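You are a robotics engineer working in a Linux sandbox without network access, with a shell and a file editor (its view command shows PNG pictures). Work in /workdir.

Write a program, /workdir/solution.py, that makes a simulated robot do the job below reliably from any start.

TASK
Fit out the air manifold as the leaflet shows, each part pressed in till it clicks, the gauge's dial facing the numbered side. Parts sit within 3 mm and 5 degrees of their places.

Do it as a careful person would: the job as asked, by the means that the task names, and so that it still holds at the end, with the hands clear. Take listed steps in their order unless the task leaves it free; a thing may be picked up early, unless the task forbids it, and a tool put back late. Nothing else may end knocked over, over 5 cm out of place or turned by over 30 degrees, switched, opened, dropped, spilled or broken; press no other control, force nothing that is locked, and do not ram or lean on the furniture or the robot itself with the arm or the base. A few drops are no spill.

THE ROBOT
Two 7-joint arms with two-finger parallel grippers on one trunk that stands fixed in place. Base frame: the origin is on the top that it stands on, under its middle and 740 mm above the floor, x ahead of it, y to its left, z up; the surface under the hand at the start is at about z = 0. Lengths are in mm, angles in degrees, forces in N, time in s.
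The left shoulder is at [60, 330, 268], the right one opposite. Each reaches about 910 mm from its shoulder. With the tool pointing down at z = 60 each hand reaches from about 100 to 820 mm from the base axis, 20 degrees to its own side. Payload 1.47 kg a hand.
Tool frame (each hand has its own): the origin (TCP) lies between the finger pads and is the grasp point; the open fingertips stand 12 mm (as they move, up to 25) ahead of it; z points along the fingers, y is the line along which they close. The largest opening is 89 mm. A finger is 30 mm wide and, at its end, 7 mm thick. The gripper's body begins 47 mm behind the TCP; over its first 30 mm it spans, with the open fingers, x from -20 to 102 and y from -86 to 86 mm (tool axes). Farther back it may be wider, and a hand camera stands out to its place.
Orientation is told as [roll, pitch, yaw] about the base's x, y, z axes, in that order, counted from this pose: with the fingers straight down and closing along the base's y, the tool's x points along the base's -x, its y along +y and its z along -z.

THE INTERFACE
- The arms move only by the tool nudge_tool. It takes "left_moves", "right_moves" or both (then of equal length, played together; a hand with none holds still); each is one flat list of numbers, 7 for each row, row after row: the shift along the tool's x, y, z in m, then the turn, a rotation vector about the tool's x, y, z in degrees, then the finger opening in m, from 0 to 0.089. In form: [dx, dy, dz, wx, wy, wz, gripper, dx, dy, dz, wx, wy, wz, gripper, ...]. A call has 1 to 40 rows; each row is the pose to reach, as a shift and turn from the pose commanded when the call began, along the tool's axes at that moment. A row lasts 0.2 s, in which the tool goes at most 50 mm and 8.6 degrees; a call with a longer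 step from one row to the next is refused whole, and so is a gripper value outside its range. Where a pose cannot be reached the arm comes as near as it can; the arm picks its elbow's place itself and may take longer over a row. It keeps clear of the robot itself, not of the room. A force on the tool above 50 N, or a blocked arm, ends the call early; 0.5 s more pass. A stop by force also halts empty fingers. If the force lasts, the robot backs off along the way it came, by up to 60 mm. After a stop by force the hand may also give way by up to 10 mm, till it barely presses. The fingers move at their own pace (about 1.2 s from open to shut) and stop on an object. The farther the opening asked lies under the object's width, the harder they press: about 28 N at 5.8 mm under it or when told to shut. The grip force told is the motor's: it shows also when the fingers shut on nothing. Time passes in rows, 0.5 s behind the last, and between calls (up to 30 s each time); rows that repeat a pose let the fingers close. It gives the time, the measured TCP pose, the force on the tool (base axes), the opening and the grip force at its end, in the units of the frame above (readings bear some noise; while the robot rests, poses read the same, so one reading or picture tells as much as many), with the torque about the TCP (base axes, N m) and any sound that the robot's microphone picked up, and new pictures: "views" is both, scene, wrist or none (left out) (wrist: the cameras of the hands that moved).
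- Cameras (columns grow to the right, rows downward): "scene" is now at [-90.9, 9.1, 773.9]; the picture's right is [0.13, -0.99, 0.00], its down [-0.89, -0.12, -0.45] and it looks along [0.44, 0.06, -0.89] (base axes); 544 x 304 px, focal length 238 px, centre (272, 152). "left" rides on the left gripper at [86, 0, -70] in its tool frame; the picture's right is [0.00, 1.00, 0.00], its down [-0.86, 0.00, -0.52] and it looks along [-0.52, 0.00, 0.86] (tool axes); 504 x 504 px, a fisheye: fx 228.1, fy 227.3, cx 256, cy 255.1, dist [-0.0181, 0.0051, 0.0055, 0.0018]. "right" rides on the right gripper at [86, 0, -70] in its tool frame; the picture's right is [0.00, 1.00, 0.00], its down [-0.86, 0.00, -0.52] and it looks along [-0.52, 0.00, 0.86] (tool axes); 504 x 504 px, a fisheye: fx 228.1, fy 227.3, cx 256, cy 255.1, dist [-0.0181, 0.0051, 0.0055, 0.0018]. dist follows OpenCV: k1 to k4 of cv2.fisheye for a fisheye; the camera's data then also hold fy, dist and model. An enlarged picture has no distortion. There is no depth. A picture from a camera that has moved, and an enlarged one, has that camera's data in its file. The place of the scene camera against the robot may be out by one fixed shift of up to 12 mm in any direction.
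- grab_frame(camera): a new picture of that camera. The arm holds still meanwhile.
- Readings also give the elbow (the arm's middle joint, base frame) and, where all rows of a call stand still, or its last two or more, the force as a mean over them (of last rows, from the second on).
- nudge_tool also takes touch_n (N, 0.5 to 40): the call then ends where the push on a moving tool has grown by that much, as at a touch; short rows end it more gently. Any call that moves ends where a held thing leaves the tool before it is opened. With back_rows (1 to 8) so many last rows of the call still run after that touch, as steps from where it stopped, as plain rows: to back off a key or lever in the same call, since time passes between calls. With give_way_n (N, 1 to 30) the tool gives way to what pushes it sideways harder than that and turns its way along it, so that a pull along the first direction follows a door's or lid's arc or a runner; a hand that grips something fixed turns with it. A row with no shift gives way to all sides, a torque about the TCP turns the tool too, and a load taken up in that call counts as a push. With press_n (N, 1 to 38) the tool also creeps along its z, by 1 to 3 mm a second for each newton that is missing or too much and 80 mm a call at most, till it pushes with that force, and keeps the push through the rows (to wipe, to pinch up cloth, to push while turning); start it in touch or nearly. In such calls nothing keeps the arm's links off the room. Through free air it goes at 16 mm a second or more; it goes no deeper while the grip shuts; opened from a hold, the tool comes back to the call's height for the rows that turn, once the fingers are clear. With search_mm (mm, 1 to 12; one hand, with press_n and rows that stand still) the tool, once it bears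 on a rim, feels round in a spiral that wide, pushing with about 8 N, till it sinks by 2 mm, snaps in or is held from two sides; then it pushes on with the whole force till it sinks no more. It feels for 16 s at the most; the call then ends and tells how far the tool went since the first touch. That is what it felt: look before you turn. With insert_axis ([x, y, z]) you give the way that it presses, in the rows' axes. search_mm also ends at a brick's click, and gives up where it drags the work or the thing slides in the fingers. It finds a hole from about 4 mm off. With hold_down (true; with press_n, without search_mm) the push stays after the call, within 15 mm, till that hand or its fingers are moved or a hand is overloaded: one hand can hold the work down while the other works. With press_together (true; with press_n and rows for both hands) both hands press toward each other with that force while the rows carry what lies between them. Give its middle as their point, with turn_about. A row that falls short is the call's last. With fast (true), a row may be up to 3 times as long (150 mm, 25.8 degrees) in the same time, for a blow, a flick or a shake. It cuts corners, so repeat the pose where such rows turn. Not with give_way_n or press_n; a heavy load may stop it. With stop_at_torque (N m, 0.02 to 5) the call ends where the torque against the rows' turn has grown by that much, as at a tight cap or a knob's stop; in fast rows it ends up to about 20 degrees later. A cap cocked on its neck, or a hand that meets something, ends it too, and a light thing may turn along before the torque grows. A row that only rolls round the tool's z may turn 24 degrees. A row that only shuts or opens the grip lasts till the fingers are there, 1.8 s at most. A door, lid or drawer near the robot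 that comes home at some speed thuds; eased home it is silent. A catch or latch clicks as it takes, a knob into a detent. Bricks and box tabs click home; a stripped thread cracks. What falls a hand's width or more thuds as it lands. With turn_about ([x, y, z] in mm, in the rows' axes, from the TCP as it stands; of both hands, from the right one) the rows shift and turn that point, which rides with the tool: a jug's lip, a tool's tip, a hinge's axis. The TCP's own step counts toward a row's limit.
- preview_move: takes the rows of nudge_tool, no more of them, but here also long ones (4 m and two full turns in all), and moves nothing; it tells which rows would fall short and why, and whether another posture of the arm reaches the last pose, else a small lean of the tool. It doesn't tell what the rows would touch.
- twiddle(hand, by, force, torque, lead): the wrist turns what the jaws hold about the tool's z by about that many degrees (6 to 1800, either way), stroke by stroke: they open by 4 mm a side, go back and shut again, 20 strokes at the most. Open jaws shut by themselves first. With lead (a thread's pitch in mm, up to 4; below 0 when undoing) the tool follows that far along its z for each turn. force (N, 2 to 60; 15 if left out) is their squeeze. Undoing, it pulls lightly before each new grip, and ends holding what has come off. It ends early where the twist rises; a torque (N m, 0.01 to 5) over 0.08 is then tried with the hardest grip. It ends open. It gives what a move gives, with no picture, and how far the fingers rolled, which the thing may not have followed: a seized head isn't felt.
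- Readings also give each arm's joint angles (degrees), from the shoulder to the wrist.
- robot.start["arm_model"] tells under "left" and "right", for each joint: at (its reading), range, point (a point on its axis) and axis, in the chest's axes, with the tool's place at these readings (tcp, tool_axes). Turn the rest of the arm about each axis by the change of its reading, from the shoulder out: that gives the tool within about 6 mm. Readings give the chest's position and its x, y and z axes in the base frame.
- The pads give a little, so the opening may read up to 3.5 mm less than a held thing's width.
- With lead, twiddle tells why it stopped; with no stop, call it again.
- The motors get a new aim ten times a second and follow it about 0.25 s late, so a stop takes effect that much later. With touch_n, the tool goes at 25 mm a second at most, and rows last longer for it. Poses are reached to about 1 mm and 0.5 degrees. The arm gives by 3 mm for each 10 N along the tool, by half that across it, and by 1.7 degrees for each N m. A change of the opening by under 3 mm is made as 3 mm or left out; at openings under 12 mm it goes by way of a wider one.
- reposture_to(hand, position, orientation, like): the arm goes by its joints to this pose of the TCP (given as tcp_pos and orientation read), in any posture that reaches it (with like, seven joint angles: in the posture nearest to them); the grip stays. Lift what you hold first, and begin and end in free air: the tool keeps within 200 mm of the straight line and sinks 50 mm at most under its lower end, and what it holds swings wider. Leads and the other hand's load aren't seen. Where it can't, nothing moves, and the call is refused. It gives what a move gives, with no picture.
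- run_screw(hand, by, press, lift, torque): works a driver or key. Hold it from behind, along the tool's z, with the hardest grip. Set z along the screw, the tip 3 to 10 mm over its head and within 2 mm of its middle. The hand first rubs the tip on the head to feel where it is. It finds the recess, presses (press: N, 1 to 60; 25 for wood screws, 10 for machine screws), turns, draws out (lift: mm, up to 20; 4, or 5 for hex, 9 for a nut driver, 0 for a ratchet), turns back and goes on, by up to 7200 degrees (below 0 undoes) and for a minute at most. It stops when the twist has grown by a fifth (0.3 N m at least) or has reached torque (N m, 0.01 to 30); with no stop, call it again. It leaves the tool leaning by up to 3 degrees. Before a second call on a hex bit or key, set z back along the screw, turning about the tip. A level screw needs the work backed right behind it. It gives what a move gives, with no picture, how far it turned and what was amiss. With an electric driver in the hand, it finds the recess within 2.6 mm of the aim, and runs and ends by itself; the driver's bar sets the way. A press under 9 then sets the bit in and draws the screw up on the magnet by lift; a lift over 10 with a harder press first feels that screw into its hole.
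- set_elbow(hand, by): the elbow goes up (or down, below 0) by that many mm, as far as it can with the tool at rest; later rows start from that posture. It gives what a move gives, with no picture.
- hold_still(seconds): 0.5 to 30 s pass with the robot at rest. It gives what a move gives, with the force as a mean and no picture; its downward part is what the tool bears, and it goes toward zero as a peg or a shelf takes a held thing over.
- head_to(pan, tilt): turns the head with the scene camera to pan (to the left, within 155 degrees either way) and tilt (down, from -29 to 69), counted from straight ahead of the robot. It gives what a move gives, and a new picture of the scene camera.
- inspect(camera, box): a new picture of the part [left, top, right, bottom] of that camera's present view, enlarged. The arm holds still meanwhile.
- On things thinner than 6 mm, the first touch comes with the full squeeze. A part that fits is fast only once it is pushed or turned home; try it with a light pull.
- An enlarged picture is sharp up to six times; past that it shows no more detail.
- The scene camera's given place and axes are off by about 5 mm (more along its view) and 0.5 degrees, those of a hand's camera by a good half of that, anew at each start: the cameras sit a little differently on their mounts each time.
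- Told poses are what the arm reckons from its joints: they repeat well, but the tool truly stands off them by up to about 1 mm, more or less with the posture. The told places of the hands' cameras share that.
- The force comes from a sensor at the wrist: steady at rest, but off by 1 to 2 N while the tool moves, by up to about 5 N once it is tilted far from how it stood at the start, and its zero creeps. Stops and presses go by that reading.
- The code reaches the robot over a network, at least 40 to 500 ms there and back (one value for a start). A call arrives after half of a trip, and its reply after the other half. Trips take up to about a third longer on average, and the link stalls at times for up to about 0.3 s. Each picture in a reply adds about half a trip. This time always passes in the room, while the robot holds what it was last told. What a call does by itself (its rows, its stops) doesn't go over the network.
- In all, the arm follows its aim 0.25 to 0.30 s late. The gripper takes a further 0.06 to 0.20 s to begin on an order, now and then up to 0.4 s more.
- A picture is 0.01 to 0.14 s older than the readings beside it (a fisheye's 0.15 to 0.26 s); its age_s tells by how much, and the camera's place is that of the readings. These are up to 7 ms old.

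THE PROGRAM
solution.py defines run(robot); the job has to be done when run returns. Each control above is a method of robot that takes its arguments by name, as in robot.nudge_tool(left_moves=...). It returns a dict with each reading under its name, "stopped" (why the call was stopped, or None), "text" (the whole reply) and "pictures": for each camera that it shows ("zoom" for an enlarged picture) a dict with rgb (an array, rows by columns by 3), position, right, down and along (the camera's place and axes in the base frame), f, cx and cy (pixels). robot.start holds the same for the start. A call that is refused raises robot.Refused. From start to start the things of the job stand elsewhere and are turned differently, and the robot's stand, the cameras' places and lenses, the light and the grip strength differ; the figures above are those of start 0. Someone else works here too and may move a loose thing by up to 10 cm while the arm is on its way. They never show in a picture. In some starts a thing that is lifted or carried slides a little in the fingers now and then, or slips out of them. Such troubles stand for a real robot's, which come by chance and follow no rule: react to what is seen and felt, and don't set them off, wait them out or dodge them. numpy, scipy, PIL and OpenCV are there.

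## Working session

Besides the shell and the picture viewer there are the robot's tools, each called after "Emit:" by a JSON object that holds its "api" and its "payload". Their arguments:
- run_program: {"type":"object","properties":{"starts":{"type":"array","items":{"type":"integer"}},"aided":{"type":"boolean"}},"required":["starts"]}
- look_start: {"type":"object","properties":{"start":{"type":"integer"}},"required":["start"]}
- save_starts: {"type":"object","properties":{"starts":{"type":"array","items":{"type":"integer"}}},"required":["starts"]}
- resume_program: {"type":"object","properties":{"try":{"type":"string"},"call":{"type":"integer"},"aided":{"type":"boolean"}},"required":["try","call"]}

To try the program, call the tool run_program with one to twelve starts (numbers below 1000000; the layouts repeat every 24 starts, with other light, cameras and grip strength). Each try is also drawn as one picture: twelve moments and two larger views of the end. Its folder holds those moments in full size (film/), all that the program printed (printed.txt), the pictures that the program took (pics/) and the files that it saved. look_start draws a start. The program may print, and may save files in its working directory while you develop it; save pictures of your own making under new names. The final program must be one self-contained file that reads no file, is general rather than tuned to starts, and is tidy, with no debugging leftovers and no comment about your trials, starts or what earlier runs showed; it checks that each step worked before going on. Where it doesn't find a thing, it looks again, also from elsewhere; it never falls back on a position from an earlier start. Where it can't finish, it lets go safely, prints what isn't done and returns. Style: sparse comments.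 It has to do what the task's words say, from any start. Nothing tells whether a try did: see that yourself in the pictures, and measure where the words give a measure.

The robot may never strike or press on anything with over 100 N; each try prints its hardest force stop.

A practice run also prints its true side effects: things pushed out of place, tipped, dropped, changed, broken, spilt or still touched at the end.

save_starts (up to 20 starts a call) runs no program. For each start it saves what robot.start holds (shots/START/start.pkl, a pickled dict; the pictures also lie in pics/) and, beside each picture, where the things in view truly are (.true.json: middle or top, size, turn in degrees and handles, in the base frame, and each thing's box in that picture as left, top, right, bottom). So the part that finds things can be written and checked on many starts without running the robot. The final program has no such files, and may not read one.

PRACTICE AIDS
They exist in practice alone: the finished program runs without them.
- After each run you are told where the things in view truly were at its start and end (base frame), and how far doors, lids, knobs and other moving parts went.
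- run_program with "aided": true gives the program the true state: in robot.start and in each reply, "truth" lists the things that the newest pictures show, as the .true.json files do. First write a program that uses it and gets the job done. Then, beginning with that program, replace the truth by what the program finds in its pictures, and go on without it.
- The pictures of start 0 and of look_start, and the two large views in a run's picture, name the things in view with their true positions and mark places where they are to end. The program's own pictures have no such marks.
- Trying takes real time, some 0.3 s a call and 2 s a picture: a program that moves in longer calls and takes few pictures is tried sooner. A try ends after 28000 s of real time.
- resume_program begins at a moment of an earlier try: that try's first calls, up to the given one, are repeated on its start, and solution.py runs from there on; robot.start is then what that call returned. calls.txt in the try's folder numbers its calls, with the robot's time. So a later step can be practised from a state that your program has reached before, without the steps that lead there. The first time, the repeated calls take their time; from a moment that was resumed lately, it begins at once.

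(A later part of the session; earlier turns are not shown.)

```bash
cd /workdir && sed -n 420,700p src/f_job.py
```

```text
                ways.append(way)
                risks.append(max(0, 30 - gap) / 3 + 3 * (roll % 180 > 0))
        return ways, risks

    def bare_spots(self, hand):
        """Yields, spot by spot, ways to set the held part down as it was taken up, and their costs."""
        room, kind = self.room, hand.load.kind
        held = hand.load.taken @ hand.load.T[:3, :3]

        def upward(rest):
            return rest[2, :3] if kind is GAUGE else unit(held[2] * (1, 1, 0)) * norm(rest[2, :2]) + rest[2, 2] * EZ

        rest = max(kind.rests[:-1] + kind.upsets + [pose()], key=lambda T: upward(T) @ held[2])
        level = swing(held @ upward(rest), EZ) @ held
        level = pose(apply(rest, kind.middle)[2] * EZ - level @ kind.middle, level)
        spots = grid(190, 420, 12) + (270, room.middle / 2, 0)
        turns = np.array([pose(R=turn(EZ * yaw)) @ level for yaw in range(0, 360, 30)])
        outline = apply(turns, np.linspace(0, kind.length, 5)[:, None] * EZ)
        space = room.elbow_room(spots[:, None, None] + outline).min(2) - kind.solids[-1][0]
        costs = np.maximum(0, 28 - space) + (norm(spots - (280, 0, 0)) / 40)[:, None] + np.where(space < 10, np.inf, 0)
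        for _ in range(14):
            index = costs.min(1).argmin()
            options = np.flatnonzero(costs[index] < min(costs[index].min() + 6, np.inf))
            tools = shifted(pose(), spots[index]) @ turns[options] @ inverse(hand.load.T)
            good = box_gap(carried(tools, hand.tool_spheres()), room.things()) > 8 if len(tools) else []
            ways, own = [[lifted(hand, T), T] for T in tools[good]], costs[index, options[good]]
            costs[norm(spots - spots[index]) < 40] = np.inf
            if hand.prospect(ways, own - own.min(initial=99)) < 14:
                yield ways, own

    def put_down(self, hand, number=None):
        """Sets the held part on a bare spot, if it can where it is easy to take up in the way that its port needs."""
        self.use(hand)
        self.look_in_hand(hand)
        load, chosen = hand.load, None
        for ways, costs in self.bare_spots(hand):
            there, hand.load = Part(load.kind, ways[0][1] @ load.T), None
            handy = not number or min(self.grasp_cost(h, there, number, False) for h in self.hands) < 14
            hand.load = load
            if handy or not chosen:
                chosen = ways, costs
            if handy:
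                break
        if not chosen:
            raise Trouble(f"there is no bare spot for the {load.kind.name}")
        low = chosen[0][hand.go(*chosen)][1]
        hand.slide(shifted(low, 22 * EZ))
        short = hand.feel(shifted(low, -4 * EZ), 3)
        log("put", load.kind.name, low[:3, 3], round(short - 4, 1))  #DEV
        if short > 12:
            self.room.mark_clutter(apply(hand.T, load.middle()), 30)
            raise Trouble(f"the spot for the {load.kind.name} is not bare")
        self.room.loose.append(Part(load.kind, hand.T @ load.T))
        hand.let_go()
        hand.withdraw(lifted(hand, hand.aim))

    # Fitting

    def look_at_port(self, hand, number):
        """Finds the block again from where the hand is; False if it is not where it was."""
        room = self.room
        view = hand.mask(hand.look(room.port(number, BLOCK_TOP + 8)[:3, 3], 52))
        if hand.load:
            view.usable[view.outline(apply(hand.T @ hand.load.T, hand.load.kind.skin))] = 0
        bodies, centre = room.block_bodies(), np.array([PORTS[number - 1], 0, BLOCK_TOP])
        tries = [room.block] + [T for _, T in search(view, bodies, [room.block], grid(6, 6, 1.2), 1.2, 2)]
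        T, score = max((refine([view], bodies, T, np.diag([2, 2, 1, 0.2, 0.2, 0.5]), 1.5, centre) for T in tries),
                       key=lambda f: f[1])
        log("port", number, apply(T, centre) - apply(room.block, centre), round(yaw_of(T[:3, 0]) - yaw_of(room.block[:3, 0]), 2), round(score, 2))  #DEV
        if score > 0.3:
            room.block = shifted(flat(T), (apply(T, centre) - apply(flat(T), centre)) * (1, 1, 0))
        return score > 0.3

    def insertion(self, hand, number, height, yaw):
        """The tool's pose that stands the held part in a port, the fingers turned by `yaw` from across the block."""
        port = self.room.port(number, height)
        if hand.load.kind is GAUGE:
            return port @ inverse(hand.load.T)
        R = swing(hand.load.T[:3, 2], -EZ)
        return port @ pose(R=turn(EZ * yaw) @ DOWN @ R) @ pose(-hand.load.T[:3, 3])

    def feel_rim(self, hand, number, yaw, view):
        """Touches the port's rim with the part's foot: one picture alone leaves its distance in doubt."""
        part, kind = hand.load, hand.load.kind
        rim = self.insertion(hand, number, kind.mouth, yaw) @ pose((0, 5, 0))
        hand.slide(shifted(rim, 27 * EZ))
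        short = hand.feel(shifted(rim, -9 * EZ), 3, 3.0)
        log("   rim", round(short - 9, 1))  #DEV
        if short < 1:
            raise Trouble(f"the {kind.name} is not held as it seemed")
        if short > 15.5:
            raise Lost(f"something is in the way at port {number}", rim[:3, 3])
        touched, up = hand.T, hand.T[2, :3]
        hand.move(shifted(touched, 6 * EZ))

        def resting(T, way=up):
            return shifted(T, way / (way @ up) * (kind.mouth - apply(touched @ T, kind.skin)[:, 2].min()))

        part.T = resting(part.T, view.eye - part.middle())
        part.T = held_pose(view, part, hand.width, grid(14, 1.8, 0.6) @ axes(up, EX).T, resting, 0.1, up)

    def insert(self, hand, number):
        """Sets the held part into its port, deep enough to stand by itself."""
        kind = hand.load.kind
        self.use(hand)
        yaws = [0] if kind is GAUGE else [flip + turned for turned in (0, 15, -15, 30, -30) for flip in (0, 180)]
        lows = [self.insertion(hand, number, kind.seat + 3, yaw) for yaw in yaws]
        ways = [[lifted(hand, T), T] for T in lows]
        yaw = yaws[hand.go(ways, [abs((yaw + 90) % 180 - 90) / 8 for yaw in yaws])]
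        for _ in range(3):
            if not self.look_at_port(hand, number) and not self.block_checked:
                raise Moved("the block is not where it was")
            self.block_checked = False
            view = self.look_in_hand(hand)
            if angle(hand.load.T[:3, 2], -EZ) > 22 or abs(hand.load.middle()[0]) > 14:
                raise Trouble(f"the {kind.name} has slid too far in the fingers")
            self.feel_rim(hand, number, yaw, view)
            mouth = self.insertion(hand, number, kind.mouth, yaw)
            fingertips = apply(mouth, finger_spheres(hand.width)[:, :3])[:, 2].min()
            depth = min(kind.mouth - kind.seat - 2.5, fingertips - kind.mouth - 1)
            if depth < 3:
                raise Trouble(f"the {kind.name} sits too deep in the fingers")
            hand.slide(shifted(mouth, 6 * EZ))
            hand.feel(shifted(mouth, 2 * EZ), 4, 2)
            short = hand.feel(shifted(mouth, -depth * EZ), 8, 2)
            log("   insert", round(depth - short, 1), "of", round(depth, 1), (hand.T - mouth)[:3, 3] @ mouth[:3, :3])  #DEV
            upright = True
            if short > min(1.5, depth / 4):
                hand.seek(9, 3.5)
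                self.look_in_hand(hand)
                upright = hand.clicked or angle((hand.T @ hand.load.T)[:3, 2], EZ) < 8
                log("   TILT", round(angle((hand.T @ hand.load.T)[:3, 2], EZ), 1), hand.clicked)  #DEV
                log("   sought", (hand.T - mouth)[:3, 3] @ mouth[:3, :3])  #DEV
            if upright and mouth[2, 3] - hand.T[2, 3] > 0.72 * depth:
                self.placed = True
                if kind is GAUGE:
                    hand.clicked = False
                    hand.press(32)
                hand.let_go(3)
                return hand.slide(shifted(hand.T, EZ * (kind.length - kind.hold + 12)))
            hand.slide(shifted(hand.T, (mouth[2, 3] - hand.T[2, 3] + 8) * EZ))
            hand.withdraw()
        raise Trouble(f"the {kind.name} does not go into port {number}")

    def go_over(self, part, number):
        """Brings a hand over a part that is found standing in its port."""
        port = self.room.port(number, part.kind.seat + part.kind.length + 70)
        poses = np.array([pose(port[:3, 3], axes(-EZ, side * port[:3, 0])) for side in (1, -1)])
        hand = self.visit(port[:3, 3], poses, np.zeros(2), [hand for hand in self.hands if self.inserts(hand, number)])
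        self.room.loose.remove(part)
        self.placed, hand.clicked = True, False

    def press_home(self, hand, kind, number):
        """Presses a part that stands in its port with the shut fingertips, till it clicks."""
        top = self.room.port(number, kind.seat + kind.length)[:3, 3]
        home = pose(top + EZ * tip_depth(0), axes(-EZ, hand.T[:3, 0]))
        hand.grip(0)
        for force, slack in ((35, 0), (38, 0.7), (38, 0.7)):
            hand.slide(shifted(home, EZ * np.clip(hand.T[2, 3] - home[2, 3] - 3, 8, 30)))
            proud = hand.feel(shifted(home, -4 * EZ), 4) - 4
            log("   top", hand.T[:3, 3] - home[:3, 3], hand.force, hand.clicked)  #DEV
            if proud < -3:
                break
            if not (kind is GAUGE and hand.clicked and proud < 1.2):
                proud = hand.press(force if proud < 5 else 12) - home[2, 3]
            log("HOME", kind.name, number, hand.clicked, round(proud, 1), hand.T[:2, 3] - home[:2, 3])  #DEV
            seated = -3 < proud < slack + (1.5 if hand.clicked else 0.5)
            if seated:
                self.placed = False
                self.room.fitted.append((kind, number))
            hand.move(shifted(hand.T, 10 * EZ))
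            if seated:
                return hand.withdraw(lifted(hand, hand.aim))
            if proud > 5:
                break
        self.placed, self.jammed = False, True
        hand.withdraw(shifted(hand.T, 60 * EZ))
        raise Lost(f"the {kind.name} is not home in port {number}", top)

    def candidate(self, kind):
        for doubt in (0, 0.04, 0.1, 0.1, 0.2):
            parts = [part for part in self.room.loose if part.kind is kind]
            scores = [part.score - 0.1 * self.room.misses(part) for part in parts]
            scores = [s + (part.on_block and s > 0.28) for part, s in zip(parts, scores)]  # these may block a port
            if parts and max(scores) > max(0.2, kind.sure - doubt):
                return parts[int(np.argmax(scores))]
            self.survey(kind)
        raise Trouble(f"no {kind.name} is to be found")

    def advance(self, kind, number):
        """Takes the part one stage nearer to its port."""
        hand = next((hand for hand in self.hands if hand.load), None)
        if self.placed:
            self.press_home(self.busy, kind, number)
        elif hand is None:
            self.pick(self.candidate(kind), number)
        elif hand.load.use == "move":
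            self.put_down(hand, number)
        elif hand.load.use == "stem":
            self.hand_over(hand)
        else:
            hand.clicked = self.jammed = False
            self.insert(hand, number)

    def back_off(self):
        for hand in self.hands:
            if not hand.load and hand.refuge is not None and norm(hand.refuge[:3, 3] - hand.T[:3, 3]) > 3:
                hand.let_go(3)
            hand.withdraw()

    def fit(self, kind, number):
        trouble, self.bad_holds = None, []
        for _ in range(30):
            try:
                if trouble:
                    self.recover(trouble, kind)
                    trouble = None
                if (kind, number) not in self.room.fitted:
                    self.advance(kind, number)
                if (kind, number) in self.room.fitted:
                    return
            except FAILURES as raised:
                trouble = raised
                log("TROUBLE", trouble, "" if isinstance(trouble, Trouble) else traceback.format_exc())  #DEV
        raise trouble or Trouble(f"no hold on the {kind.name} would do")

    def recover(self, trouble, kind):
        self.back_off()
        if isinstance(trouble, Moved):
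            self.find_block(self.measure_block)
            self.block_checked = True
            return
        for hand in self.hands:
            if hand.load and hand.load.use != "move":
                self.bad_holds.append((hand, hand.load.T[:3, 2]))
                hand.load.use = "move"
            if hand.load and isinstance(trouble, Lost):
                self.put_down(hand)
        if isinstance(trouble, Lost) and not self.placed:
            self.survey(kind, trouble.place)

    def finish(self):
        """Sets down whatever is still held, and moves both hands clear."""
        for hand in self.hands:
            for _ in range(3):
                with suppress(*FAILURES):
                    self.back_off()
                    if hand.load:
                        self.put_down(hand)
                    hand.park()
                    break


def run(robot):
    job = Job(robot)
    robot.job = job  #DEV
    try:
        job.prepare()
        for kind, number in STEPS:
            if STEPS.index((kind, number)) not in ORDER: continue  #DEV
            log("==", kind.name, number, round(time.time() - BEGUN), robot.last["time"], robot.n)  #DEV
            LIMIT[0] = time.time() + 1100  #DEV
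            job.fit(kind, number)
    except FAILURES as trouble:
        log(traceback.format_exc())  #DEV
        print(f"Stopped: {trouble}.")
    job.finish()
    for kind, number in STEPS:
        if (kind, number) not in job.room.fitted:
            print(f"Not done: the {kind.name} in port {number}.")
```

```bash
cd /workdir && cat src/e_hand.py; cat dev/main1.py dev/mk.sh dev/sum.sh
```

```text
# ---------------------------------------------------------------- moving one hand

class Hand:
    """One arm with its gripper and camera, kept clear of the room and of its partner."""

    def __init__(self, robot, name, room):
        self.robot, self.name, self.room = robot, name, room
        self.arm = Arm(robot.start["arm_model"][name], pose(robot.start["chest position"]))
        self.side = np.sign(self.arm.shoulder[1])
        self.partner = self.load = self.rests = None
        self.clicked = False
        self.correction, self.tint = np.eye(4), None
        self.lens = robot.start["pictures"][name]
        self.random = np.random.default_rng(1)
        self._read(robot.start)
        self.aim, self.opening = self.T, min(self.width, 89.0)
        self.refuge = self.T  # the free pose from which the present straight moves began
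        spheres = np.concatenate(self.body(), 1)[0]
        self.span = (self.side * spheres[:, 1] + spheres[:, 3]).max() + 35

    def _read(self, reply):
        turned = Rotation.from_euler("xyz", reply[self.name + "_orientation"], degrees=True).as_matrix()
        self.T = pose(reply[self.name + "_tcp_pos"], turned @ DOWN)
        self.q = np.array(reply[self.name + "_joint angles"], float)
        self.width = reply[self.name + "_grip_width"]
        self.force = np.array(reply[self.name + "_force"], float)

    def call(self, control, **arguments):
        try:
            reply = getattr(self.robot, control)(**arguments)
        except self.robot.Refused as refusal:
            raise Refusal(f"{control} was refused: {refusal}") from None
        for hand in (self, self.partner):
            if hand.name + "_orientation" in reply:
                hand._read(reply)
        self.clicked |= any(line.startswith("heard") and ("snap" in line or "click" in line)
                            for line in reply["text"].splitlines())
        for hand in (self, self.partner):
            if hand.load and hand.width < hand.opening + 1.5:
                part, hand.load, self.aim = hand.load, None, self.T
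                raise Lost(f"the {part.kind.name} slipped out of the {hand.name} hand", apply(hand.T, part.middle()))
        return reply

    # Clearances

    def tool_spheres(self, opening=None, stride=1):
        spheres = [PALM, finger_spheres(self.width if opening is None else opening)[::-stride]]
        return np.vstack(spheres + ([self.load.spheres()] if self.load else []))

    def body(self, q=None):
        """The spheres of the links and of the tool in a posture, by default the present one."""
        links = self.arm.link_spheres(self.arm.frames((self.q if q is None else q)[None]))
        return np.concatenate(links, 1), carried((self.T if q is None else self.arm.fk(q))[None], self.tool_spheres())

    def arm_gap(self, Q, partner_q=None):
        """The least gap around the links, less what the controller keeps free; the tool's own is judged elsewhere."""
        frames = self.arm.frames(Q)
        links = self.arm.link_spheres(frames)
        tool = carried(frames[:, 6] @ self.arm.tool, self.tool_spheres(stride=4))
        outer = np.concatenate(links[2:], 1)
        partner_links, partner_tool = self.partner.body(partner_q)
        robot = [sphere_gap(np.concatenate(links[:4], 1), tool),
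                 sphere_gap(np.concatenate(links[:2], 1), np.concatenate(links[4:], 1)),
                 sphere_gap(outer, np.concatenate([partner_links, partner_tool[:, :len(PALM)]], 1)),
                 sphere_gap(tool, partner_links)]
        room = np.minimum(box_gap(outer, self.room.boxes(), 60.0), box_gap(links[1], self.room.walls, 60.0))
        return np.minimum(room, np.min(robot, 0) - 16)

    def tool_gap(self, T):
        tool = carried(T, self.tool_spheres())
        return np.minimum(box_gap(tool, self.room.boxes()), sphere_gap(tool, self.partner.body()[1]))

    def _slack(self, Q):
        return np.minimum(self.arm_gap(Q), self.tool_gap(self.arm.frames(Q)[:, 6] @ self.arm.tool)) - 18

    # Planning

    def postures(self, ways, costs, partner_q=None, seeds=6):
        """Ranks postures from which the tool can follow one of the ways, each a few poses in a row."""
        if not len(ways):
            return []
        ways = np.asarray(ways)
        starts = np.concatenate([self.arm.seeds(ways[:, 0], seeds), np.tile(self.q, (len(ways), 1, 1))], 1)
        index = np.repeat(np.arange(len(ways)), seeds + 1)
        begin = Q = starts.reshape(-1, 7)
        worst = np.zeros(len(Q))
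        for step in range(ways.shape[1]):
            after, good = self.arm.ik(ways[index, step], Q)
            if step == 0:
                begin = after
            else:
                good &= np.abs(after - Q).max(1) < 40
            Q, begin, index, worst = after[good], begin[good], index[good], worst[good]
            if not len(Q):
                return []
            worst = np.maximum(worst, self._strain(Q, partner_q))
        total = np.asarray(costs)[index] + worst + np.abs(begin - self.q).max(1) / 60
        return [Plan(total[i], index[i], begin[i]) for i in np.argsort(total) if np.isfinite(total[i])]

    def prospect(self, ways, costs):
        """The cost of the best way once the partner has gone to rest."""
        plans = self.postures(ways, costs, self.partner.rests[0])
        return plans[0].cost if plans else np.inf

    def _strain(self, Q, partner_q):
        gap = self.arm_gap(Q, partner_q)
        spare = np.minimum(Q - self.arm.low, self.arm.high - Q)
        spare[:, 3] = np.minimum(spare[:, 3] + 8, Q[:, 3] - 20)
        strain = (np.maximum(0, 1 - spare / 30) ** 2).sum(1) * 12 + np.clip(1 - Q[:, 5] / 25, 0, 1.2) * 4
        strain += np.maximum(0, -55 - Q[:, 1]) / 4 + np.maximum(0, np.abs(Q[:, 2]) - 60) / 15
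        return np.where(gap > 10, strain + np.maximum(0, 1 - gap / 50) ** 2 * 14, np.inf)

    def choose_rests(self):
        """Searches for postures that keep the arm back and aside from where its partner works."""
        usual = np.array([70, -20, -100, 110, -15, 100, 0])
        inward, Q = unit([1, -self.side, 0]), usual[None]
        for spread in (35, 20, 10):
            Q = Q[self.random.integers(len(Q), size=600)] + self.random.normal(0, spread, (600, 7))
            Q = np.clip(Q, self.arm.low + 20, self.arm.high - 20)
            frames = self.arm.frames(Q)
            T = frames[:, 6] @ self.arm.tool
            spheres = np.concatenate(self.arm.link_spheres(frames)[1:] + [carried(T, self.tool_spheres(stride=8))], 1)
            reach = ((spheres[..., :3] - self.arm.shoulder) @ inward + spheres[..., 3]).max(1)
            gap = np.minimum(box_gap(spheres[:, 8:], self.room.boxes()), self.arm_gap(Q))
            costs = reach / 12 + norm(Q - usual) / 12 + np.maximum(0, 30 - gap)
            costs += np.maximum(0, np.abs(T[:, 2, 3] - 430) - 70) / 5 + np.maximum(0, -200 - spheres[..., 0].min(1)) / 5
            costs += np.maximum(0, np.abs(spheres[..., 1]).max(1) - 640) / 10
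            Q = Q[np.argsort(costs)[:6]]
        self.rests = Q

    def _route(self, goal):
        """Lazy search for a chain of straight joint moves through postures drawn around the direct one."""
        nodes = np.array([self.q, goal])
        ends = np.minimum(self._slack(nodes) - 2, 0)

        def free(a, b):
            Q = np.linspace(nodes[a], nodes[b], int(np.abs(nodes[b] - nodes[a]).max() / 1.5) + 3)
            near = np.abs(Q[:, None] - nodes[:2]).max(-1) < 15
            need = (near * ends).min(1)
            return all((self._slack(Q[s]) >= need[s]).all() for s in (slice(2, None, 8), slice(None)))

        for spread in (0, 12, 25, 45, 70):
            if spread:
                share = self.random.choice([0, 0, 0.3, 0.5, 0.7, 1, 1], (200, 1))
                drawn = self.q + share * (goal - self.q) + self.random.normal(0, spread, (200, 7))
                drawn = np.clip(drawn, self.arm.low + 12, self.arm.high - 12)
                nodes = np.vstack([nodes[:2], nodes[2::3], drawn[self._slack(drawn) > 8]])
            apart = norm((nodes[:, None] - nodes) * (1, 1, 0.8, 0.8, 0.5, 0.5, 0.3)) + 10
            queue, came_from, tests = [(0.0, 0.0, 0, 0)], {}, 0
            while queue and tests < 350 and 1 not in came_from:
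                _, length, node, before = heapq.heappop(queue)
                if node in came_from:
                    continue
                tests += 1
                if node == 0 or free(before, node):
                    came_from[node] = before
                    for n in range(len(nodes)):
                        if n not in came_from:
                            further = length + apart[node, n]
                            heapq.heappush(queue, (further + 1.5 * apart[n, 1], further, n, node))
            if 1 in came_from:
                path = [1]
                while came_from[path[-1]]:
                    path.append(came_from[path[-1]])
                return nodes[path[::-1]]
        raise Trouble("no free way for the arm")

    # Moves

    def travel(self, goal):
        for corner in self._route(goal):
            path = self.arm.frames(np.linspace(self.q, corner, 9))[:, 6] @ self.arm.tool
            legs = max((np.abs(corner - self.q) / (60, 45, 70, 55, 80, 70, 180)).max(),
                       norm(np.diff(path[:, :3, 3], axis=0)).sum() / 350)
            for q in np.linspace(self.q, corner, int(legs) + 2)[1:]:
                self._leg(q, 2)

    def _leg(self, q, splits):
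        before = self.q
        try:
            blocked = self._reposture(q)
        except Refusal:
            if not splits:
                raise
            self._leg((self.q + q) / 2, splits - 1)
            return self._leg(q, 0)
        if blocked:
            self._reposture(before)
        if blocked or np.abs(self.q - q).max() > 30:
            raise Trouble("the arm did not get where it was sent")

    def _reposture(self, q):
        T = self.arm.fk(q)
        angles = Rotation.from_matrix(T[:3, :3] @ DOWN).as_euler("xyz", degrees=True)
        self.refuge = None
        reply = self.call("reposture_to", hand=self.name, position=T[:3, 3].tolist(), orientation=angles.tolist(),
                          like=q.tolist())
        self._arrive(T, reply)
        self.refuge = self.aim
        return reply["stopped"]

    def go(self, ways, costs):
        """Travels to the first pose of the best way that the arm can follow; returns that way's index."""
        failed, plans = [], self.postures(ways, costs)
        for plan in plans:
            fresh = all(np.abs(plan.q - f.q).max() > 15 for f in failed) and [f.way for f in failed].count(plan.way) < 2
            if fresh and len(failed) < 6 and plan.cost < plans[0].cost + 12:
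                with excused():
                    self.travel(plan.q)
                    if len(ways[plan.way]) == 1 or self._can_follow(ways[plan.way][1:]):
                        return plan.way
                failed.append(plan)
        raise Trouble(f"the {self.name} hand cannot get there")

    def _row(self, T):
        change = inverse(self.aim) @ T
        return np.r_[change[:3, 3] / 1000, turn_vector(change[:3, :3])]

    def _can_follow(self, poses):
        rows = [float(v) for T in poses for v in (*self._row(T), self.opening / 1000)]
        text = self.call("preview_move", **{self.name + "_moves": rows})["text"]
        if "robot's body" in text:
            self.room.barred.append(poses[-1])
        return "fall short" not in text

    def _arrive(self, T, reply):
        self.aim = T if not reply["stopped"] and norm(T[:3, 3] - self.T[:3, 3]) < 2 else self.T

    def move(self, T, step=25.0, rest=1, **options):
        """One straight move of the tool; returns the reply."""
        row = self._row(T)
        count = int(max(1, np.ceil(norm(row[:3]) * 1000 / step), np.ceil(norm(row[3:]) / 6)))
        rows = [float(v) for i in range(1, count + rest + 1) for v in (*row * min(i / count, 1), self.opening / 1000)]
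        reply = self.call("nudge_tool", **{self.name + "_moves": rows}, **options)
        self._arrive(T, reply)
        return reply

    def slide(self, T):
        """A straight move that has to arrive."""
        for _ in range(2):
            stopped = self.move(T)["stopped"]
            if not stopped and norm(self.T[:3, 3] - T[:3, 3]) < 2.5:
                return
            if stopped or norm(self.force) > 8:
                break
        raise Trouble(f"the {self.name} hand was held up")

    def withdraw(self, T=None):
        """Slides straight to a free pose, by default the one that the hand came from; else up, or backwards."""
        T = self.refuge if T is None else T
        if T is None or norm(T[:3, 3] - self.T[:3, 3]) < 3:
            return
        self.refuge = T
        for goal in (T, shifted(self.T, EZ * max(T[2, 3] - self.T[2, 3], 20)), self.T @ pose((0, 0, -60))):
            if not self.move(goal)["stopped"] and norm(self.T[:3, 3] - goal[:3, 3]) < 12:
                self.refuge = self.aim
                return
        self.refuge = None
        raise Trouble(f"the {self.name} hand was held up")

    def feel(self, T, force, step=4.0):
        """Moves slowly towards the pose till it touches something; returns how far it stopped short."""
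        way = unit(T[:3, 3] - self.T[:3, 3])
        self.move(T, step=step, touch_n=force)
        self.aim = self.T
        return float((T[:3, 3] - self.T[:3, 3]) @ way)

    def _bear_down(self, **options):
        self.call("nudge_tool", **{self.name + "_moves": [0, 0, 0, 0, 0, 0, self.opening / 1000] * 6},
                  insert_axis=(-self.T[2, :3]).tolist(), **options)
        self.aim = self.T
        log("   bear", options, self.T[:3, 3], self.force, self.clicked)  #DEV

    def seek(self, force, width):
        """Feels round for the hole under the held part, then pushes the part in."""
        self._bear_down(press_n=force, search_mm=width)

    def press(self, force):
        """Pushes straight down, giving way sideways, and eases off again. Returns the height that it sank to."""
        self._bear_down(press_n=force, give_way_n=3)
        lowest = self.T
        self.move(shifted(lowest, EZ * YIELD * max(self.force[2], 0)), step=4.0, give_way_n=2)
        self.aim = self.T
        return lowest[2, 3]

    def grip(self, opening):
        opening = float(np.clip(opening, 0, 89))
        rows = 2 + int(abs(opening - self.width) / 20)
        self.opening = opening
        self.move(self.aim, rest=rows)

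    def take(self, kind, T, width):
        """Closes on a part that lies at this pose between the fingers."""
        self.grip(width - 7)
        log("   take", kind.name, width, self.width, self.force)  #DEV
        if not width - 3.8 < self.width < 1.1 * width + 1.3:
            raise Trouble(f"the {kind.name} is not between the fingers")
        self.load = Part(kind, centred(kind, inverse(self.T) @ T, self.width))

    def let_go(self, gap=3.5):
        self.load = None
        self.grip(self.width + 1 + 2 * gap)

    def park(self):
        for q in self.rests:
            if np.abs(self.rests - self.q).max(1).min() > 15:
                with excused():
                    self.travel(q)
        if np.abs(self.rests - self.q).max(1).min() > 15:
            raise Trouble(f"the {self.name} arm cannot get out of the way")

    # Pictures

    def look(self, middle, half, frame=np.eye(4)):
        """An enlarged picture that takes in `half` mm on all sides of a place, its camera told in a given frame."""
        middle = apply(inverse(self.T @ CAMERA), middle)
        p = middle + half * heading(np.arange(0, 360, 45)) @ axes(middle, EX).T
        centre = (self.lens["cx"], self.lens["cy"])
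        pixels = unit(p[:, :2]) * np.radians(angle(p, EZ))[:, None] * self.lens["f"] + centre
        size = len(self.lens["rgb"])
        half = np.clip(np.ptp(pixels, axis=0).max() / 2, size / 12, size / 2)
        middle = np.clip((pixels.min(0) + pixels.max(0)) / 2, half, size - half)
        reply = self.call("inspect", camera=self.name, box=[int(round(v)) for v in (*middle - half, *middle + half)])
        return View(reply["pictures"]["zoom"], inverse(frame) @ self.T @ self.correction @ inverse(self.T), self.tint)

    def mask(self, view):
        """Marks what the robot itself hides in a view."""
        for hand in (self, self.partner):
            links, tool = hand.body()
            view.hide(links[0])
            if hand is not self:
                view.hide(tool[0] + (0, 0, 0, 6))
        for finger in np.split(finger_spheres(self.width), 2):
            corners = finger[:, None, :3] + (finger[:, None, 3:] + 2) * np.vstack([np.eye(3), -np.eye(3)])
            view.usable[view.outline(apply(self.T, corners.reshape(-1, 3)))] = 0
        view.usable[view.outline(apply(self.T, [(x, y, -45) for x in (-30, 26) for y in (-60, 60)]))] = 0
        return view


BEGUN = time.time(); real_run = run
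def run(robot):
    rec=Rec(robot)
    try: real_run(rec)
    except Exception: log(traceback.format_exc())
    log('end',round(time.time()-BEGUN),rec.last['time'],rec.n)
#!/bin/bash
cd /workdir; (cat src/*.py dev/rec.py dev/main1.py; echo "ORDER=${1:-list(range(15))}") > solution.py; python3 -c "import ast;ast.parse(open('solution.py').read())"
#!/bin/bash
for r in "$@"; do echo "### $r"; awk '/^==/{p=$2" "$3" "$4} /TROUBLE|LEANT|STOP|SOUND|Error|^end|excused/{print NR": ["p"] "$0}' /workdir/runs/$r/log.txt | sed 's/<run_path>.//; s/TROUBLE//' | cut -c1-125; done
```

```bash
cd /workdir && cat src/c_shape.py src/d_wfind.py
```

```text
# ---------------------------------------------------------------- the shapes of things

ANY, BRASS, BLUE, ORANGE, YELLOW, BRONZE, RED, STEEL, BLACK, PAPER = range(10)


def circle(radius, height, spacing):
    around = heading(np.linspace(0, 360, int(2 * np.pi * radius / spacing) + 4, endpoint=False))
    return radius * around + height * EZ, np.cross(EZ, around)


class Turned:
    """A body of revolution. Each corner of its outline is (radius, height, paint up to the next corner),
    with a last 0 where the corner shows only as part of the silhouette."""

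    def __init__(self, *outline, T=np.eye(4)):
        self.T = T
        self.corners = np.array([c[:2] for c in outline], float)
        self.sides = np.roll(self.corners, -1, 0) - self.corners
        self.normals = unit(self.sides[:, ::-1] * (1, -1))
        rims = []
        for i, corner in enumerate(outline):
            if corner[0]:
                points, along = circle(*corner[:2], 2.0)
                faces = [n[0] * np.cross(along, EZ) + n[1] * EZ for n in self.normals[[i - 1, i]]]
                rims.append((points, along, np.stack(faces, 1), np.full(len(points), len(corner) == 3)))
        self.rims = [np.concatenate(r) for r in zip(*rims)]
        spots = []
        for corner, side, normal, (_, _, paint, *_) in zip(self.corners, self.sides, self.normals, outline):
            count = int(round(norm(side) / 3.5))
            for share in (np.arange(count) + 0.5) / max(count, 1) if paint else ():
                points, along = circle(*corner + share * side, 3.5)
                spots.append(np.c_[points, normal[0] * np.cross(along, EZ) + normal[1] * EZ, [paint] * len(points)])
        self.spots = np.vstack(spots)
        tenths = np.round(self.corners * 10 + (0, 20)).astype(np.int32)
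        section = cv2.fillPoly(np.zeros(tenths.max(0)[::-1] + 20, "u1"), [tenths], 1)
        self.solid = cv2.erode(section, np.ones((3, 3))) > 0

    def contains(self, points):
        row = np.clip(points[..., 2] * 10 + 20.5, 0, self.solid.shape[0] - 1).astype(int)
        return self.solid[row, np.minimum(norm(points[..., :2]) * 10 + 0.5, self.solid.shape[1] - 1).astype(int)]

    def edges(self, eye):
        points, along, faces, crisp = self.rims
        shown = crisp | (np.einsum("nfk,nk->nf", faces, eye - points).prod(1) < 0)
        points, along = [points[shown]], [along[shown]]
        for (r, h), side, (out, up) in zip(self.corners, self.sides, self.normals):
            facing = (r - up / max(out, 1e-6) * (eye[2] - h)) / (norm(eye[:2]) + 1e-6)
            if out > 0.5 and abs(facing) < 1 and side[1] > 2:
                share = (np.arange(side[1] // 1.5) + 0.5)[:, None] / (side[1] // 1.5)
                for radial in heading(yaw_of(eye) + np.degrees(np.arccos(facing)) * np.array([1, -1])):
                    line = side[0] * radial + side[1] * EZ
                    points.append(r * radial + h * EZ + share * line)
                    along.append(np.tile(unit(line), (len(share), 1)))
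        return np.vstack(points), np.vstack(along)


class Plate:
    """A box seen from above: the outline of its top face, and holes (x, y, radius) in it."""

    def __init__(self, half_x, half_y, height, paint, holes=(), spacing=4.0, T=np.eye(4)):
        self.T, self.box = T, slab(pose(), half_x, half_y, 0, height)
        rims = [(points + (x, y, 0), along) for x, y, r in holes for points, along in [circle(r, height, spacing / 2)]]
        for along, across, length, offset in ((EX, EY, half_x, half_y), (EY, EX, half_y, half_x)):
            line = np.linspace(5 - length, length - 5, int(2 * length / spacing))[:, None] * along + height * EZ
            rims += [(line + s * offset * across, np.tile(along, (len(line), 1))) for s in (1, -1)]
        self.rims = [np.vstack(r) for r in zip(*rims)]
        grid = np.stack(np.meshgrid(*(np.linspace(4 - h, h - 4, int(h / spacing) + 2) for h in (half_x, half_y))), -1)
        grid = grid.reshape(-1, 2)
        for x, y, r in holes:
            grid = grid[norm(grid - (x, y)) > r + 2]
        self.spots = np.c_[grid, np.tile((height, 0, 0, 1, paint), (len(grid), 1))]

    def contains(self, points):
        return (np.abs(points - self.box.T[:3, 3]) < self.box.half - 0.2).all(-1)

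    def edges(self, eye):
        return self.rims


Features = namedtuple("Features", "edges along spots paints")


def features(bodies, T, eye):
    """The edge points and the painted spots of the bodies that face the eye unhidden, in the base frame."""
    frames = [T @ body.T for body in bodies]
    edges, along, spots, paints = [], [], [], []
    for body, F in zip(bodies, frames):
        own_eye = apply(inverse(F), eye)
        points, tangents = body.edges(own_eye)
        squarely = (unit(own_eye - body.spots[:, :3]) * body.spots[:, 3:6]).sum(1)
        facing = body.spots[squarely > np.where(body.spots[:, 6] == STEEL, 0.8 * squarely.max(), 0.35)]
        edges.append(apply(F, points))
        along.append(tangents @ F[:3, :3].T)
        spots.append(apply(F, facing[:, :3]))
        paints.append(facing[:, 6].astype(int))
    edges, along, spots, paints = map(np.concatenate, (edges, along, spots, paints))
    points = np.vstack([edges, spots])
    rays = points[:, None] + unit(eye - points)[:, None] * np.geomspace(0.6, 45, 16)[:, None]
    seen = ~np.any([body.contains(apply(inverse(F), rays)).any(1) for body, F in zip(bodies, frames)], 0)
    edge_seen, spot_seen = seen[:len(edges)], seen[len(edges):]
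    return Features(edges[edge_seen], along[edge_seen], spots[spot_seen], paints[spot_seen])


def cartridge(r):
    return [Turned((r - 2.5, 0, ANY, 0), (r - 1.65, 0.7, BRASS), (r - 1.65, 2.8, ANY), (r - 1.65, 4.7, BRASS),
                   (r - 1.65, 8.2, ANY), (r - 1.65, 10.2, BRASS), (r - 1.65, 13.7, BRASS, 0), (r, 13.7, BRASS),
                   (r, 22.6, ANY), (r - 0.4, 23, BRASS, 0), (r - 3.75, 23, ANY), (r - 4.55, 21.9, BRASS),
                   (r - 4.55, 13, ANY), (r - 6.65, 11.6, BRASS), (r - 6.65, 0, BRASS))]


def collet(r, paint):
    return [Turned((r - 3.2, 0, ANY, 0), (r - 2.3, 1.3, BRASS), (r - 2.3, 9.2, ANY, 0), (r, 9.2, paint),
                   (r, 16.2, ANY), (r - 0.8, 17, paint), (r - 3.3, 17, ANY), (r - 4.45, 15.8, paint),
                   (r - 4.45, 9, BRASS), (r - 4.45, 0, ANY))]


def lying(tilt, height, middle, roll=0):
    return pose((0, 0, height), turn(EY * tilt) @ turn(EZ * roll)) @ pose((0, 0, -middle))


class Kind:
    """One sort of part. Its origin is the foot of its stem, and its z points to its head.

    `solids` are (radius, from, to), the stem first. Taken from the head's end, the fingertips reach down to
    `hold` and close to `width`. `rests` are the ways it lies about, `upsets` those after a fall.
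    `seat` is the height of its foot when fitted, and `mouth` that of the hole it goes into.
    In the hole of a kit board it stands higher by `socket`."""

    def __init__(self, name, bodies, paint, solids, hold, width, rests, upsets, seat, mouth, socket=0.0):
        self.name, self.bodies, self.paint, self.solids = name, bodies, paint, solids
        self.hold, self.width, self.seat, self.mouth = hold, width, seat, mouth
        self.rests, self.upsets, self.socket = rests, upsets, socket
        self.neck, self.length = solids[0][2], solids[-1][2]
        self.middle = EZ * self.length / 2
        self.sure = {STEEL: 0.33, BRONZE: 0.38}.get(paint, 0.44)  # the score from which a sighting is trusted
        self.skin = np.vstack([apply(body.T, np.vstack([body.rims[0], body.spots[:, :3]])) for body in bodies])

    def boxes(self, T):
        boxes = [rod(T, *solid) for solid in self.solids]
        return boxes[:-1] + [rod(T @ DIAL, 19.6, 0, 20)] if self is GAUGE else boxes


class Part:
    """A part seen on the table, or held: then `T` is its pose in the tool frame."""

    def __init__(self, kind, T, score=1.0):
        self.kind, self.T, self.score = kind, T, score
        self.spoiled, self.balked = [], []  # the grasps that failed, and the hands that did not get there
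        self.use, self.resting, self.on_block = "move", True, False
        self.doubts = 0  # how often the last look before gripping did not confirm it
        self.taken = DOWN  # how the tool was turned when it took the part up

    def middle(self):
        return apply(self.T, self.kind.middle)

    def plausible(self):
        """Whether a close look's score will do; bare steel on the table mirrors its surroundings and scores low."""
        dull = self.kind.paint == STEEL and self.resting and abs(self.T[2, 2]) < 0.5
        return self.score > self.kind.sure - (0.09 if dull else 0.03)

    def lowest(self):
        return apply(self.T, self.kind.skin)[:, 2].min()

    def spheres(self):
        along = [chain(r, 3, (0, 0, low + min(r, (high - low) / 2)), (0, 0, high - min(r, (high - low) / 2)))
                 for r, low, high in self.kind.solids]
        return carried(self.T[None], np.vstack(along))[0]


def ring(name, bodies, paint, r, stem, neck, length, seat, mouth):
    solids = [(stem, 0, neck), (r, neck, length)]
    upsets = [lying(180, length / 2, length / 2), lying(83, r - 0.4, length / 2)]
    return Kind(name, bodies, paint, solids, neck + 0.5, 2 * r, [pose()], upsets, seat, mouth, 6.8)


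def plug(name, bodies, paint, solids, hold, width, rests, upsets=()):
    return Kind(name, bodies, paint, solids, hold, width, [*rests, pose((0, 0, 2))], list(upsets), 32, 55)


LARGE = ring("large cartridge", cartridge(14.05), BRASS, 14.05, 12.4, 13.7, 23, 24, 38)
SMALL = ring("small cartridge", cartridge(11.8), BRASS, 11.8, 10.15, 13.7, 23, 24, 38)
BLUE_COLLET = ring("blue collet", collet(11.75, BLUE), BLUE, 11.75, 9.5, 9.1, 17, 38, 47)
ORANGE_COLLET = ring("orange collet", collet(9.57, ORANGE), ORANGE, 9.57, 7.3, 9.1, 17, 38, 47)
HOSE_TAIL = plug("hose tail", [
    Turned((6, 0, ANY), (7, 0, STEEL), (7, 23.4, ANY), (9, 23.4, ANY), (9, 25, ANY), (5.6, 25, STEEL),
           (5.6, 39, ANY, 0), (6.4, 39, STEEL), (5.6, 45, ANY, 0), (6.4, 45, STEEL), (5.3, 51, ANY),
           (3.85, 51, ANY), (3.85, 24, ANY, 0), (6, 22, ANY, 0))],
    STEEL, [(7, 0, 23), (9, 23, 25), (6.4, 25, 51)], 29, 12.5, [lying(96, 9, 25.5)])
STOPPER = plug("stopper", [
    Turned((0, 0, YELLOW), (5.9, 0, ANY), (7.1, 1.2, YELLOW, 0), (7.1, 23.2, YELLOW), (9.9, 23.2, YELLOW),
           (9.9, 26, ANY), (8.3, 26, YELLOW, 0), (8.3, 41, ANY, 0), (7.8, 42, YELLOW), (0, 42, ANY))],
    YELLOW, [(7, 0, 23), (9.9, 23, 26), (8.4, 26, 42)], 29, 16.8, [lying(83, 9.6, 21)], [lying(180, 21, 21)])
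SILENCER = plug("silencer", [
    Turned((0, 0, BRASS), (4, 0, ANY), (5, 1, BRASS, 0), (5, 23, BRASS, 0), (8.6, 23, BRASS), (8.6, 31, ANY),
           (7.5, 31, BRONZE, 0), (5.5, 48, ANY), (4.5, 49, BRONZE, 0), (0, 49, ANY))],
    BRONZE, [(5, 0, 23), (9, 23, 31), (7.5, 31, 49)], 22, 16.5, [lying(90, 8, 24.5)])
# The gauge's dial faces along its y.
DIAL = pose((0, -9.7, 54.3), turn(EX * -90))
GAUGE = plug("gauge", [
    Turned((0, 0, BRASS), (4, 0, ANY), (5, 1, BRASS, 0), (5, 23, BRASS, 0), (7.5, 23, BRASS), (7.5, 31, ANY),
           (4, 31, BRASS, 0), (4, 36, ANY, 0), (0, 36, ANY)),
    Turned((0, 0, BLACK), (18.2, 0, ANY), (19.7, 1.5, BLACK), (19.7, 19.5, ANY), (17.5, 19.5, PAPER), (0, 19.5, ANY),
           T=DIAL)],
    BRASS, [(5, 0, 23), (8, 23, 35), (19.6, 35, 74)], 45, 20, [lying(90, 10, 37, -90), lying(90, 10, 37, 90)],
    [lying(73, 15, 37), lying(73, 15, 37, 180)])
KINDS = (LARGE, SMALL, BLUE_COLLET, ORANGE_COLLET, HOSE_TAIL, STOPPER, SILENCER, GAUGE)

# The leaflet's steps: a kind of part and the number of its port.
STEPS = [(LARGE, 1), (LARGE, 2), (SMALL, 3), (LARGE, 4), (SMALL, 5),
         (BLUE_COLLET, 1), (BLUE_COLLET, 2), (ORANGE_COLLET, 3), (BLUE_COLLET, 4), (ORANGE_COLLET, 5),
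         (HOSE_TAIL, 1), (STOPPER, 2), (HOSE_TAIL, 4), (SILENCER, 5), (GAUGE, 3)]

# The block's x runs from port 1 to port 5; its numbered side faces along -y.
PORTS, BLOCK_TOP = np.arange(-80.0, 81, 40), 38.0
BLOCK = [Plate(101.5, 21.8, BLOCK_TOP, RED, [(x, 0, r) for x, r in zip(PORTS, (13.5, 13.5, 11.4, 13.5, 11.4))])]


# ---------------------------------------------------------------- finding things

BOARDS, BOARD = ((95, 65), (95, 65), (26, 90)), 16.0  # the half sizes of the kit boards, and their height
RESTING, FALLEN, LEANING = range(3)  # which poses a search tries


def headings(kind, rest, step):
    """The rest pose turned all ways that look different."""
    alike = abs(rest[2, 2]) > 0.99 and kind is not GAUGE
    return [pose(R=turn(EZ * yaw)) @ rest for yaw in ([0] if alike else np.arange(0, 360, step))]


def promising(view, paint, area, step, tile=50):
    """Tiles of the places on the table that show both the paint and sharp edges."""
    shrink, edges, paints = view.maps(area.mean(0), step)
    pixels = (view.project(area + 10 * EZ)[:, None] + 0.5) / shrink - 0.5
    spread = max(4, 6 / (shrink * view.grain(area.mean(0))))
    colour, busy = (np.concatenate([sample(image, some)[:, 0] for some in np.array_split(pixels, 8) if len(some)])
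                    for image in (blur(paints[paint], spread), blur(norm(edges[..., :2]), spread)))
    area = area[(colour > (0.45 if paint == STEEL else 0.12)) & (busy > 0.2)]
    tiles = np.round(area[:, :2] / tile) @ (1, 1000)
    return [area[tiles == t] for t in np.unique(tiles) if (tiles == t).sum() * step ** 2 > 30]


def fit(views, kind, poses, freedom):
    """Refines each pose and returns the best as a part."""
    fits = [refine(views, kind.bodies, T, np.diag(freedom), centre=kind.middle) for T in poses]
    return Part(kind, *max(fits, key=lambda f: f[1]))


def close_fit(views, kind, poses, freedom):
    """Like `fit`, but a doubtful result is tried again, tipped in all directions."""
    part = fit(views, kind, poses, freedom)
    if part.score > 0.75:
        return part
    top = part.middle() + EZ * 0.8 * (part.middle()[2] - part.lowest())
    poses = [nudged(part.T, np.r_[0, 0, 0, 13 * heading(towards)], top) for towards in range(0, 360, 45)]
    tipped = fit(views, kind, poses, (2, 2, 1, 6, 6, 4))
    log("   tipped", round(part.score, 2), round(tipped.score, 2))  #DEV
    return tipped if tipped.score > max(part.score + 0.1, 0.5) else part


def leanings(kind):
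    """The ways in which a part may lean on something."""
    poses = [lying(tilt, 0, kind.length / 2, roll) for tilt in range(20, 161, 20)
             for roll in ((-120, -90, -60, 60, 90, 120) if kind is GAUGE else (0,))]
    return [shifted(T, -EZ * apply(T, kind.skin)[:, 2].min()) for T in poses]


def spot(view, kind, area, floor, step, effort):
    """Whatever looks like this kind of part within an area, standing at the height `floor` or on a board."""
    rests = leanings(kind) if effort == LEANING else kind.rests + kind.upsets * (effort == FALLEN)
    freedom = (3, 3, 3, 6, 6, 6) if effort == LEANING else (3, 3, 1, 3, 3, 6)
    mark = kind.skin[np.abs(kind.skin[:, 2] - (12 if kind is GAUGE else 0.7 * kind.length)) < 5].mean(0)
    parts = []
    for tile in promising(view, kind.paint, area, step):
        for rest in rests:
            poses = [shifted(T, -apply(T, mark) * (1, 1, 0)) for T in headings(kind, rest, 6 * step)]
            high = apply(rest, mark)[2]
            levels = {floor, max(floor, BOARD)} if effort == FALLEN and high < 20 else (floor,)
            offsets = np.vstack([view.on_level(view.project(tile + 10 * EZ), high + z) - high * EZ for z in levels])
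            found = [(score, T) for score, T in search(view, kind.bodies, poses, offsets, step, 6) if score > 0.2]
            while found:
                score, first = found[0]
                middle = apply(first, kind.middle)
                same = [norm(apply(T, kind.middle) - middle) < 12 for _, T in found]
                tries = [T for (_, T), s in zip(found, same) if s][:3]
                if kind is HOSE_TAIL:
                    tries += [nudged(T, np.r_[0, 0, 0, 0, 0, 180], middle) for T in tries]
                part = fit([view], kind, tries, freedom)
                if 1.5 < angle(part.T[:3, 2], EZ) < 10 and part.score > 0.3:
                    part = max(part, fit([view], kind, [straightened(part, 10)], freedom), key=lambda p: p.score)
                part.T = shifted(part.T, unit(view.eye - middle) * max(0, -part.lowest()))
                part.coarse, part.fine = score, part.score  #DEV
                part.score *= np.sqrt(score) * (0.93 if effort == LEANING else 1)
                part.resting = any(rest is T for T in kind.rests) and first[2, 3] < rest[2, 3] + floor + 1
                parts.append(part)
                found = [f for f, s in zip(found, same) if not s]
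    kept, taken = [], np.zeros(view.usable.shape, np.float32)
    for part in sorted(parts, key=lambda p: -p.score):
        skin = apply(part.T, kind.skin)
        if sample(taken, view.project(skin)[None]).mean() < 0.3:
            kept.append(part)
            taken[view.outline(skin)] = 1
    return kept


def held_pose(view, part, width, offsets, settle, rise, up):
    """The pose of a held part, which may have slid or turned between the pads; all is told in the tool frame.
    `settle` puts a supposed pose at its height, and `rise` is the doubt about that height."""
    kind, before, grip = part.kind, part.T, EZ * (tip_depth(width) - 6)
    step, held = norm(offsets[1] - offsets[0]), apply(inverse(before), grip)
    firm, loose = np.diag([1, 1, rise, 0.3, 0.3, 1]), np.diag([1, 1, rise, 1.5, 3.6, 1])
    poses = [settle(nudged(before, np.r_[0, 0, 0, tilt * EY], grip)) for tilt in range(-32, 33, 4)]
    slides = np.arange(-8, 8.1, step)[:, None] * up * (1, 0, 1)
    tries = [(T, firm) for _, T in search(view, kind.bodies, [settle(before)], offsets, step, 4)]
    tries += [(settle(T), firm) for T in (before, search(view, kind.bodies, [before], slides, step)[0][1])]
    tries += [(T, loose) for _, T in search(view, kind.bodies, poses, offsets, step, 5)]
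    fits = [refine([view], kind.bodies, T, freedom, centre=held) for T, freedom in tries]
    heights = [apply(inverse(T), features(kind.bodies, T, view.eye).edges)[:, 2] for T, _ in fits]
    shown = np.array([1 + np.sum(z < (34 if kind is GAUGE else 99)) for z in heights])  # a dial tells no tilt
    merits = (np.array([score for _, score in fits]) - 0.2) * shown / shown.max()
    for i, (T, _) in enumerate(fits):
        shift = apply(T, held) - grip
        merits[i] -= 0.004 * norm(shift) + min(0.018 * norm(np.cross(shift, up)), 0.1)
        merits[i] -= min(0.012 * angle(T[:3, 2], before[:3, 2]), 0.05)
    T, score = fits[merits.argmax()]
    log("in hand", kind.name, apply(T, kind.middle) - part.middle(), turn_vector(T[:3, :3] @ before[:3, :3].T), round(score, 2), np.round(np.array(merits) * 100).astype(int))  #DEV
    return T if score > 0.36 else settle(before)


def distinct(parts):
    """Of the parts that were seen at the same place, only the best fitting."""
    kept = []
    for part in sorted(parts, key=lambda p: -p.score):
        if all(min(box.distance(part.middle()) for box in k.kind.boxes(k.T)) > 2 for k in kept):
            kept.append(part)
    return kept


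def straightened(part, within=4.0):
    """The pose of a part, set exactly upright if it stands nearly so."""
    axis = part.T[:3, 2] * np.sign(part.T[2, 2])
    if angle(axis, EZ) > within:
        return part.T
    top = apply(part.T, EZ * part.kind.length * (part.T[2, 2] > 0) * 0.8)
    return nudged(part.T, np.r_[0, 0, 0, turn_vector(swing(axis, EZ))], top)


def flat(T):
    return pose(T[:3, 3] * (1, 1, 0), turn(EZ * yaw_of(T[:3, 0])))


def block_places(view):
    """Rough poses of the block in a distant view, the likeliest first."""
    area = grid(240, 640, 5) + (330, 0, 0)
    found = []
    for tile in promising(view, RED, area, 5, 200):
        offsets = view.on_level(view.project(tile + 10 * EZ), BLOCK_TOP) - BLOCK_TOP * EZ
        found += search(view, BLOCK, [pose(R=turn(EZ * yaw)) for yaw in range(0, 180, 4)], offsets, 5)
    return sorted(found, key=lambda f: -f[0])


def fit_block(view, near, half, bodies=BLOCK):
    """The block's pose and score in a close view, searched around a rough pose."""
    poses = [near @ pose(R=turn(EZ * yaw)) for yaw in np.arange(-(half // 5), half // 5 + 1) * 1.5]
    T = search(view, bodies, poses, grid(half, half, 2), 2)[0][1]
    fits = [refine([view], bodies, T @ pose(R=turn(EZ * flip)), np.diag([3, 3, 4, 0.5, 0.5, 2]), 3, EZ * BLOCK_TOP)
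            for flip in (0, 180)]
    return max(fits, key=lambda f: f[1])


def calibrate(sightings):
    """How each camera truly sits on its gripper, and where the block is, from (hand, tool pose, view, block pose)."""
    marks = np.array([(x, y, BLOCK_TOP) for x in (-80, 0, 80) for y in (-15, 15)], float)
    names = sorted({name for name, *_ in sightings})
    first = flat(sightings[0][3])

    def unpack(x):
        corrections = {name: nudged(np.eye(4), c, CAMERA[:3, 3]) for name, c in zip(names, x[3:].reshape(-1, 6))}
        return corrections, nudged(first, np.r_[x[:2], 0, 0, 0, x[2]], first[:3, 3])

    def misses(x):
        corrections, block = unpack(x)
        apart = [(view.project(apply(tool @ inverse(corrections[name]) @ inverse(tool) @ block, marks))
                  - view.project(apply(seen, marks))).ravel() * view.grain(block[:3, 3]) / 0.3
                 for name, tool, view, seen in sightings]
        return np.concatenate(apart + [(x[3:].reshape(-1, 6) / (3, 3, 3, 0.4, 0.4, 0.4)).ravel()])

    return unpack(least_squares(misses, np.zeros(3 + 6 * len(names)), loss="soft_l1", f_scale=3).x)


def stereo(a, b, size=560, f=230.0):
    """The points in space that two views, a short way apart, agree on."""
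    along = unit(b.eye - a.eye)
    facing = axes(a.T[:3, 2] - along * (a.T[:3, 2] @ along), along)
    rays = np.dstack([*(np.mgrid[:size, :size][::-1] - size / 2) / f, np.ones((size, size))]) @ facing.T
    images, usable = [], []
    for view in (a, b):
        pixels = view.project(view.eye + 100 * rays)
        grey = sample(view.shade.mean(2), pixels)
        images.append(np.clip((blur(grey, 0.8) - blur(grey, 4)) * 400, -128, 127))
        usable.append(cv2.erode(sample(view.usable, pixels), np.ones((15, 15))) > 0.9)
    matcher = cv2.StereoSGBM_create(20, 64, 7, 200, 800, 1, 0, 25, 30, 1)
    shift = matcher.compute(*(np.pad(image + 128, ((0, 0), (84, 0))).astype("u1") for image in images))[:, 84:] / 16
    columns = np.clip(np.arange(size) - shift, 0, size - 1).round().astype(int)
    own, twin = images[0], np.take_along_axis(images[1], columns, 1)
    good = (shift > 20) & usable[0] & np.take_along_axis(usable[1], columns, 1)
    good &= blur(np.abs(cv2.Sobel(own, -1, 1, 0)), 1.5) > 64
    good &= blur(own * twin, 3) > 0.85 * np.sqrt(blur(own * own, 3) * blur(twin * twin, 3))
    return a.eye + rays[good] * (f * norm(b.eye - a.eye) / shift[good])[:, None]


def standing_cards(points):
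    """A box for each broad, tall thing among the points, reaching down to the table and back behind its face."""
    points = points[(points[:, 2] > 55) & (points[:, 0] > 380) & (np.abs(points[:, :2]) < 1200).all(1)]
    cells = tuple((points[:, :2] // 10 + 120).astype(int).T)
    count = np.zeros((241, 241), np.float32)
    np.add.at(count, cells, 1)
    labels = cv2.connectedComponents(cv2.dilate((count > 5).astype("u1"), np.ones((3, 3))))[1]
    boxes = []
    for label in range(1, labels.max() + 1):
        own = face = points[labels[cells] == label]
        if (count[labels == label] > 5).sum() < 30:
            continue
        for _ in range(5):
            middle, normal = face.mean(0), np.linalg.eigh(np.cov(face.T))[1][:, 0]
            off = np.abs((own - middle) @ normal)
            face = own[off < max(3 * np.median(off), 5)]
        normal = normal * np.sign(normal[2] - normal[0])
        T = pose(middle, axes(normal, np.cross(EZ, normal)))
        left, right = np.percentile(apply(inverse(T), face)[:, 0], (0.2, 99.8))
        foot = -middle[2] / max(T[2, 1], 0.3)
        boxes.append(slab(T @ pose(((left + right) / 2, foot + 140, 0)), (right - left) / 2 + 4, 165, -150, 3))
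    return boxes
```

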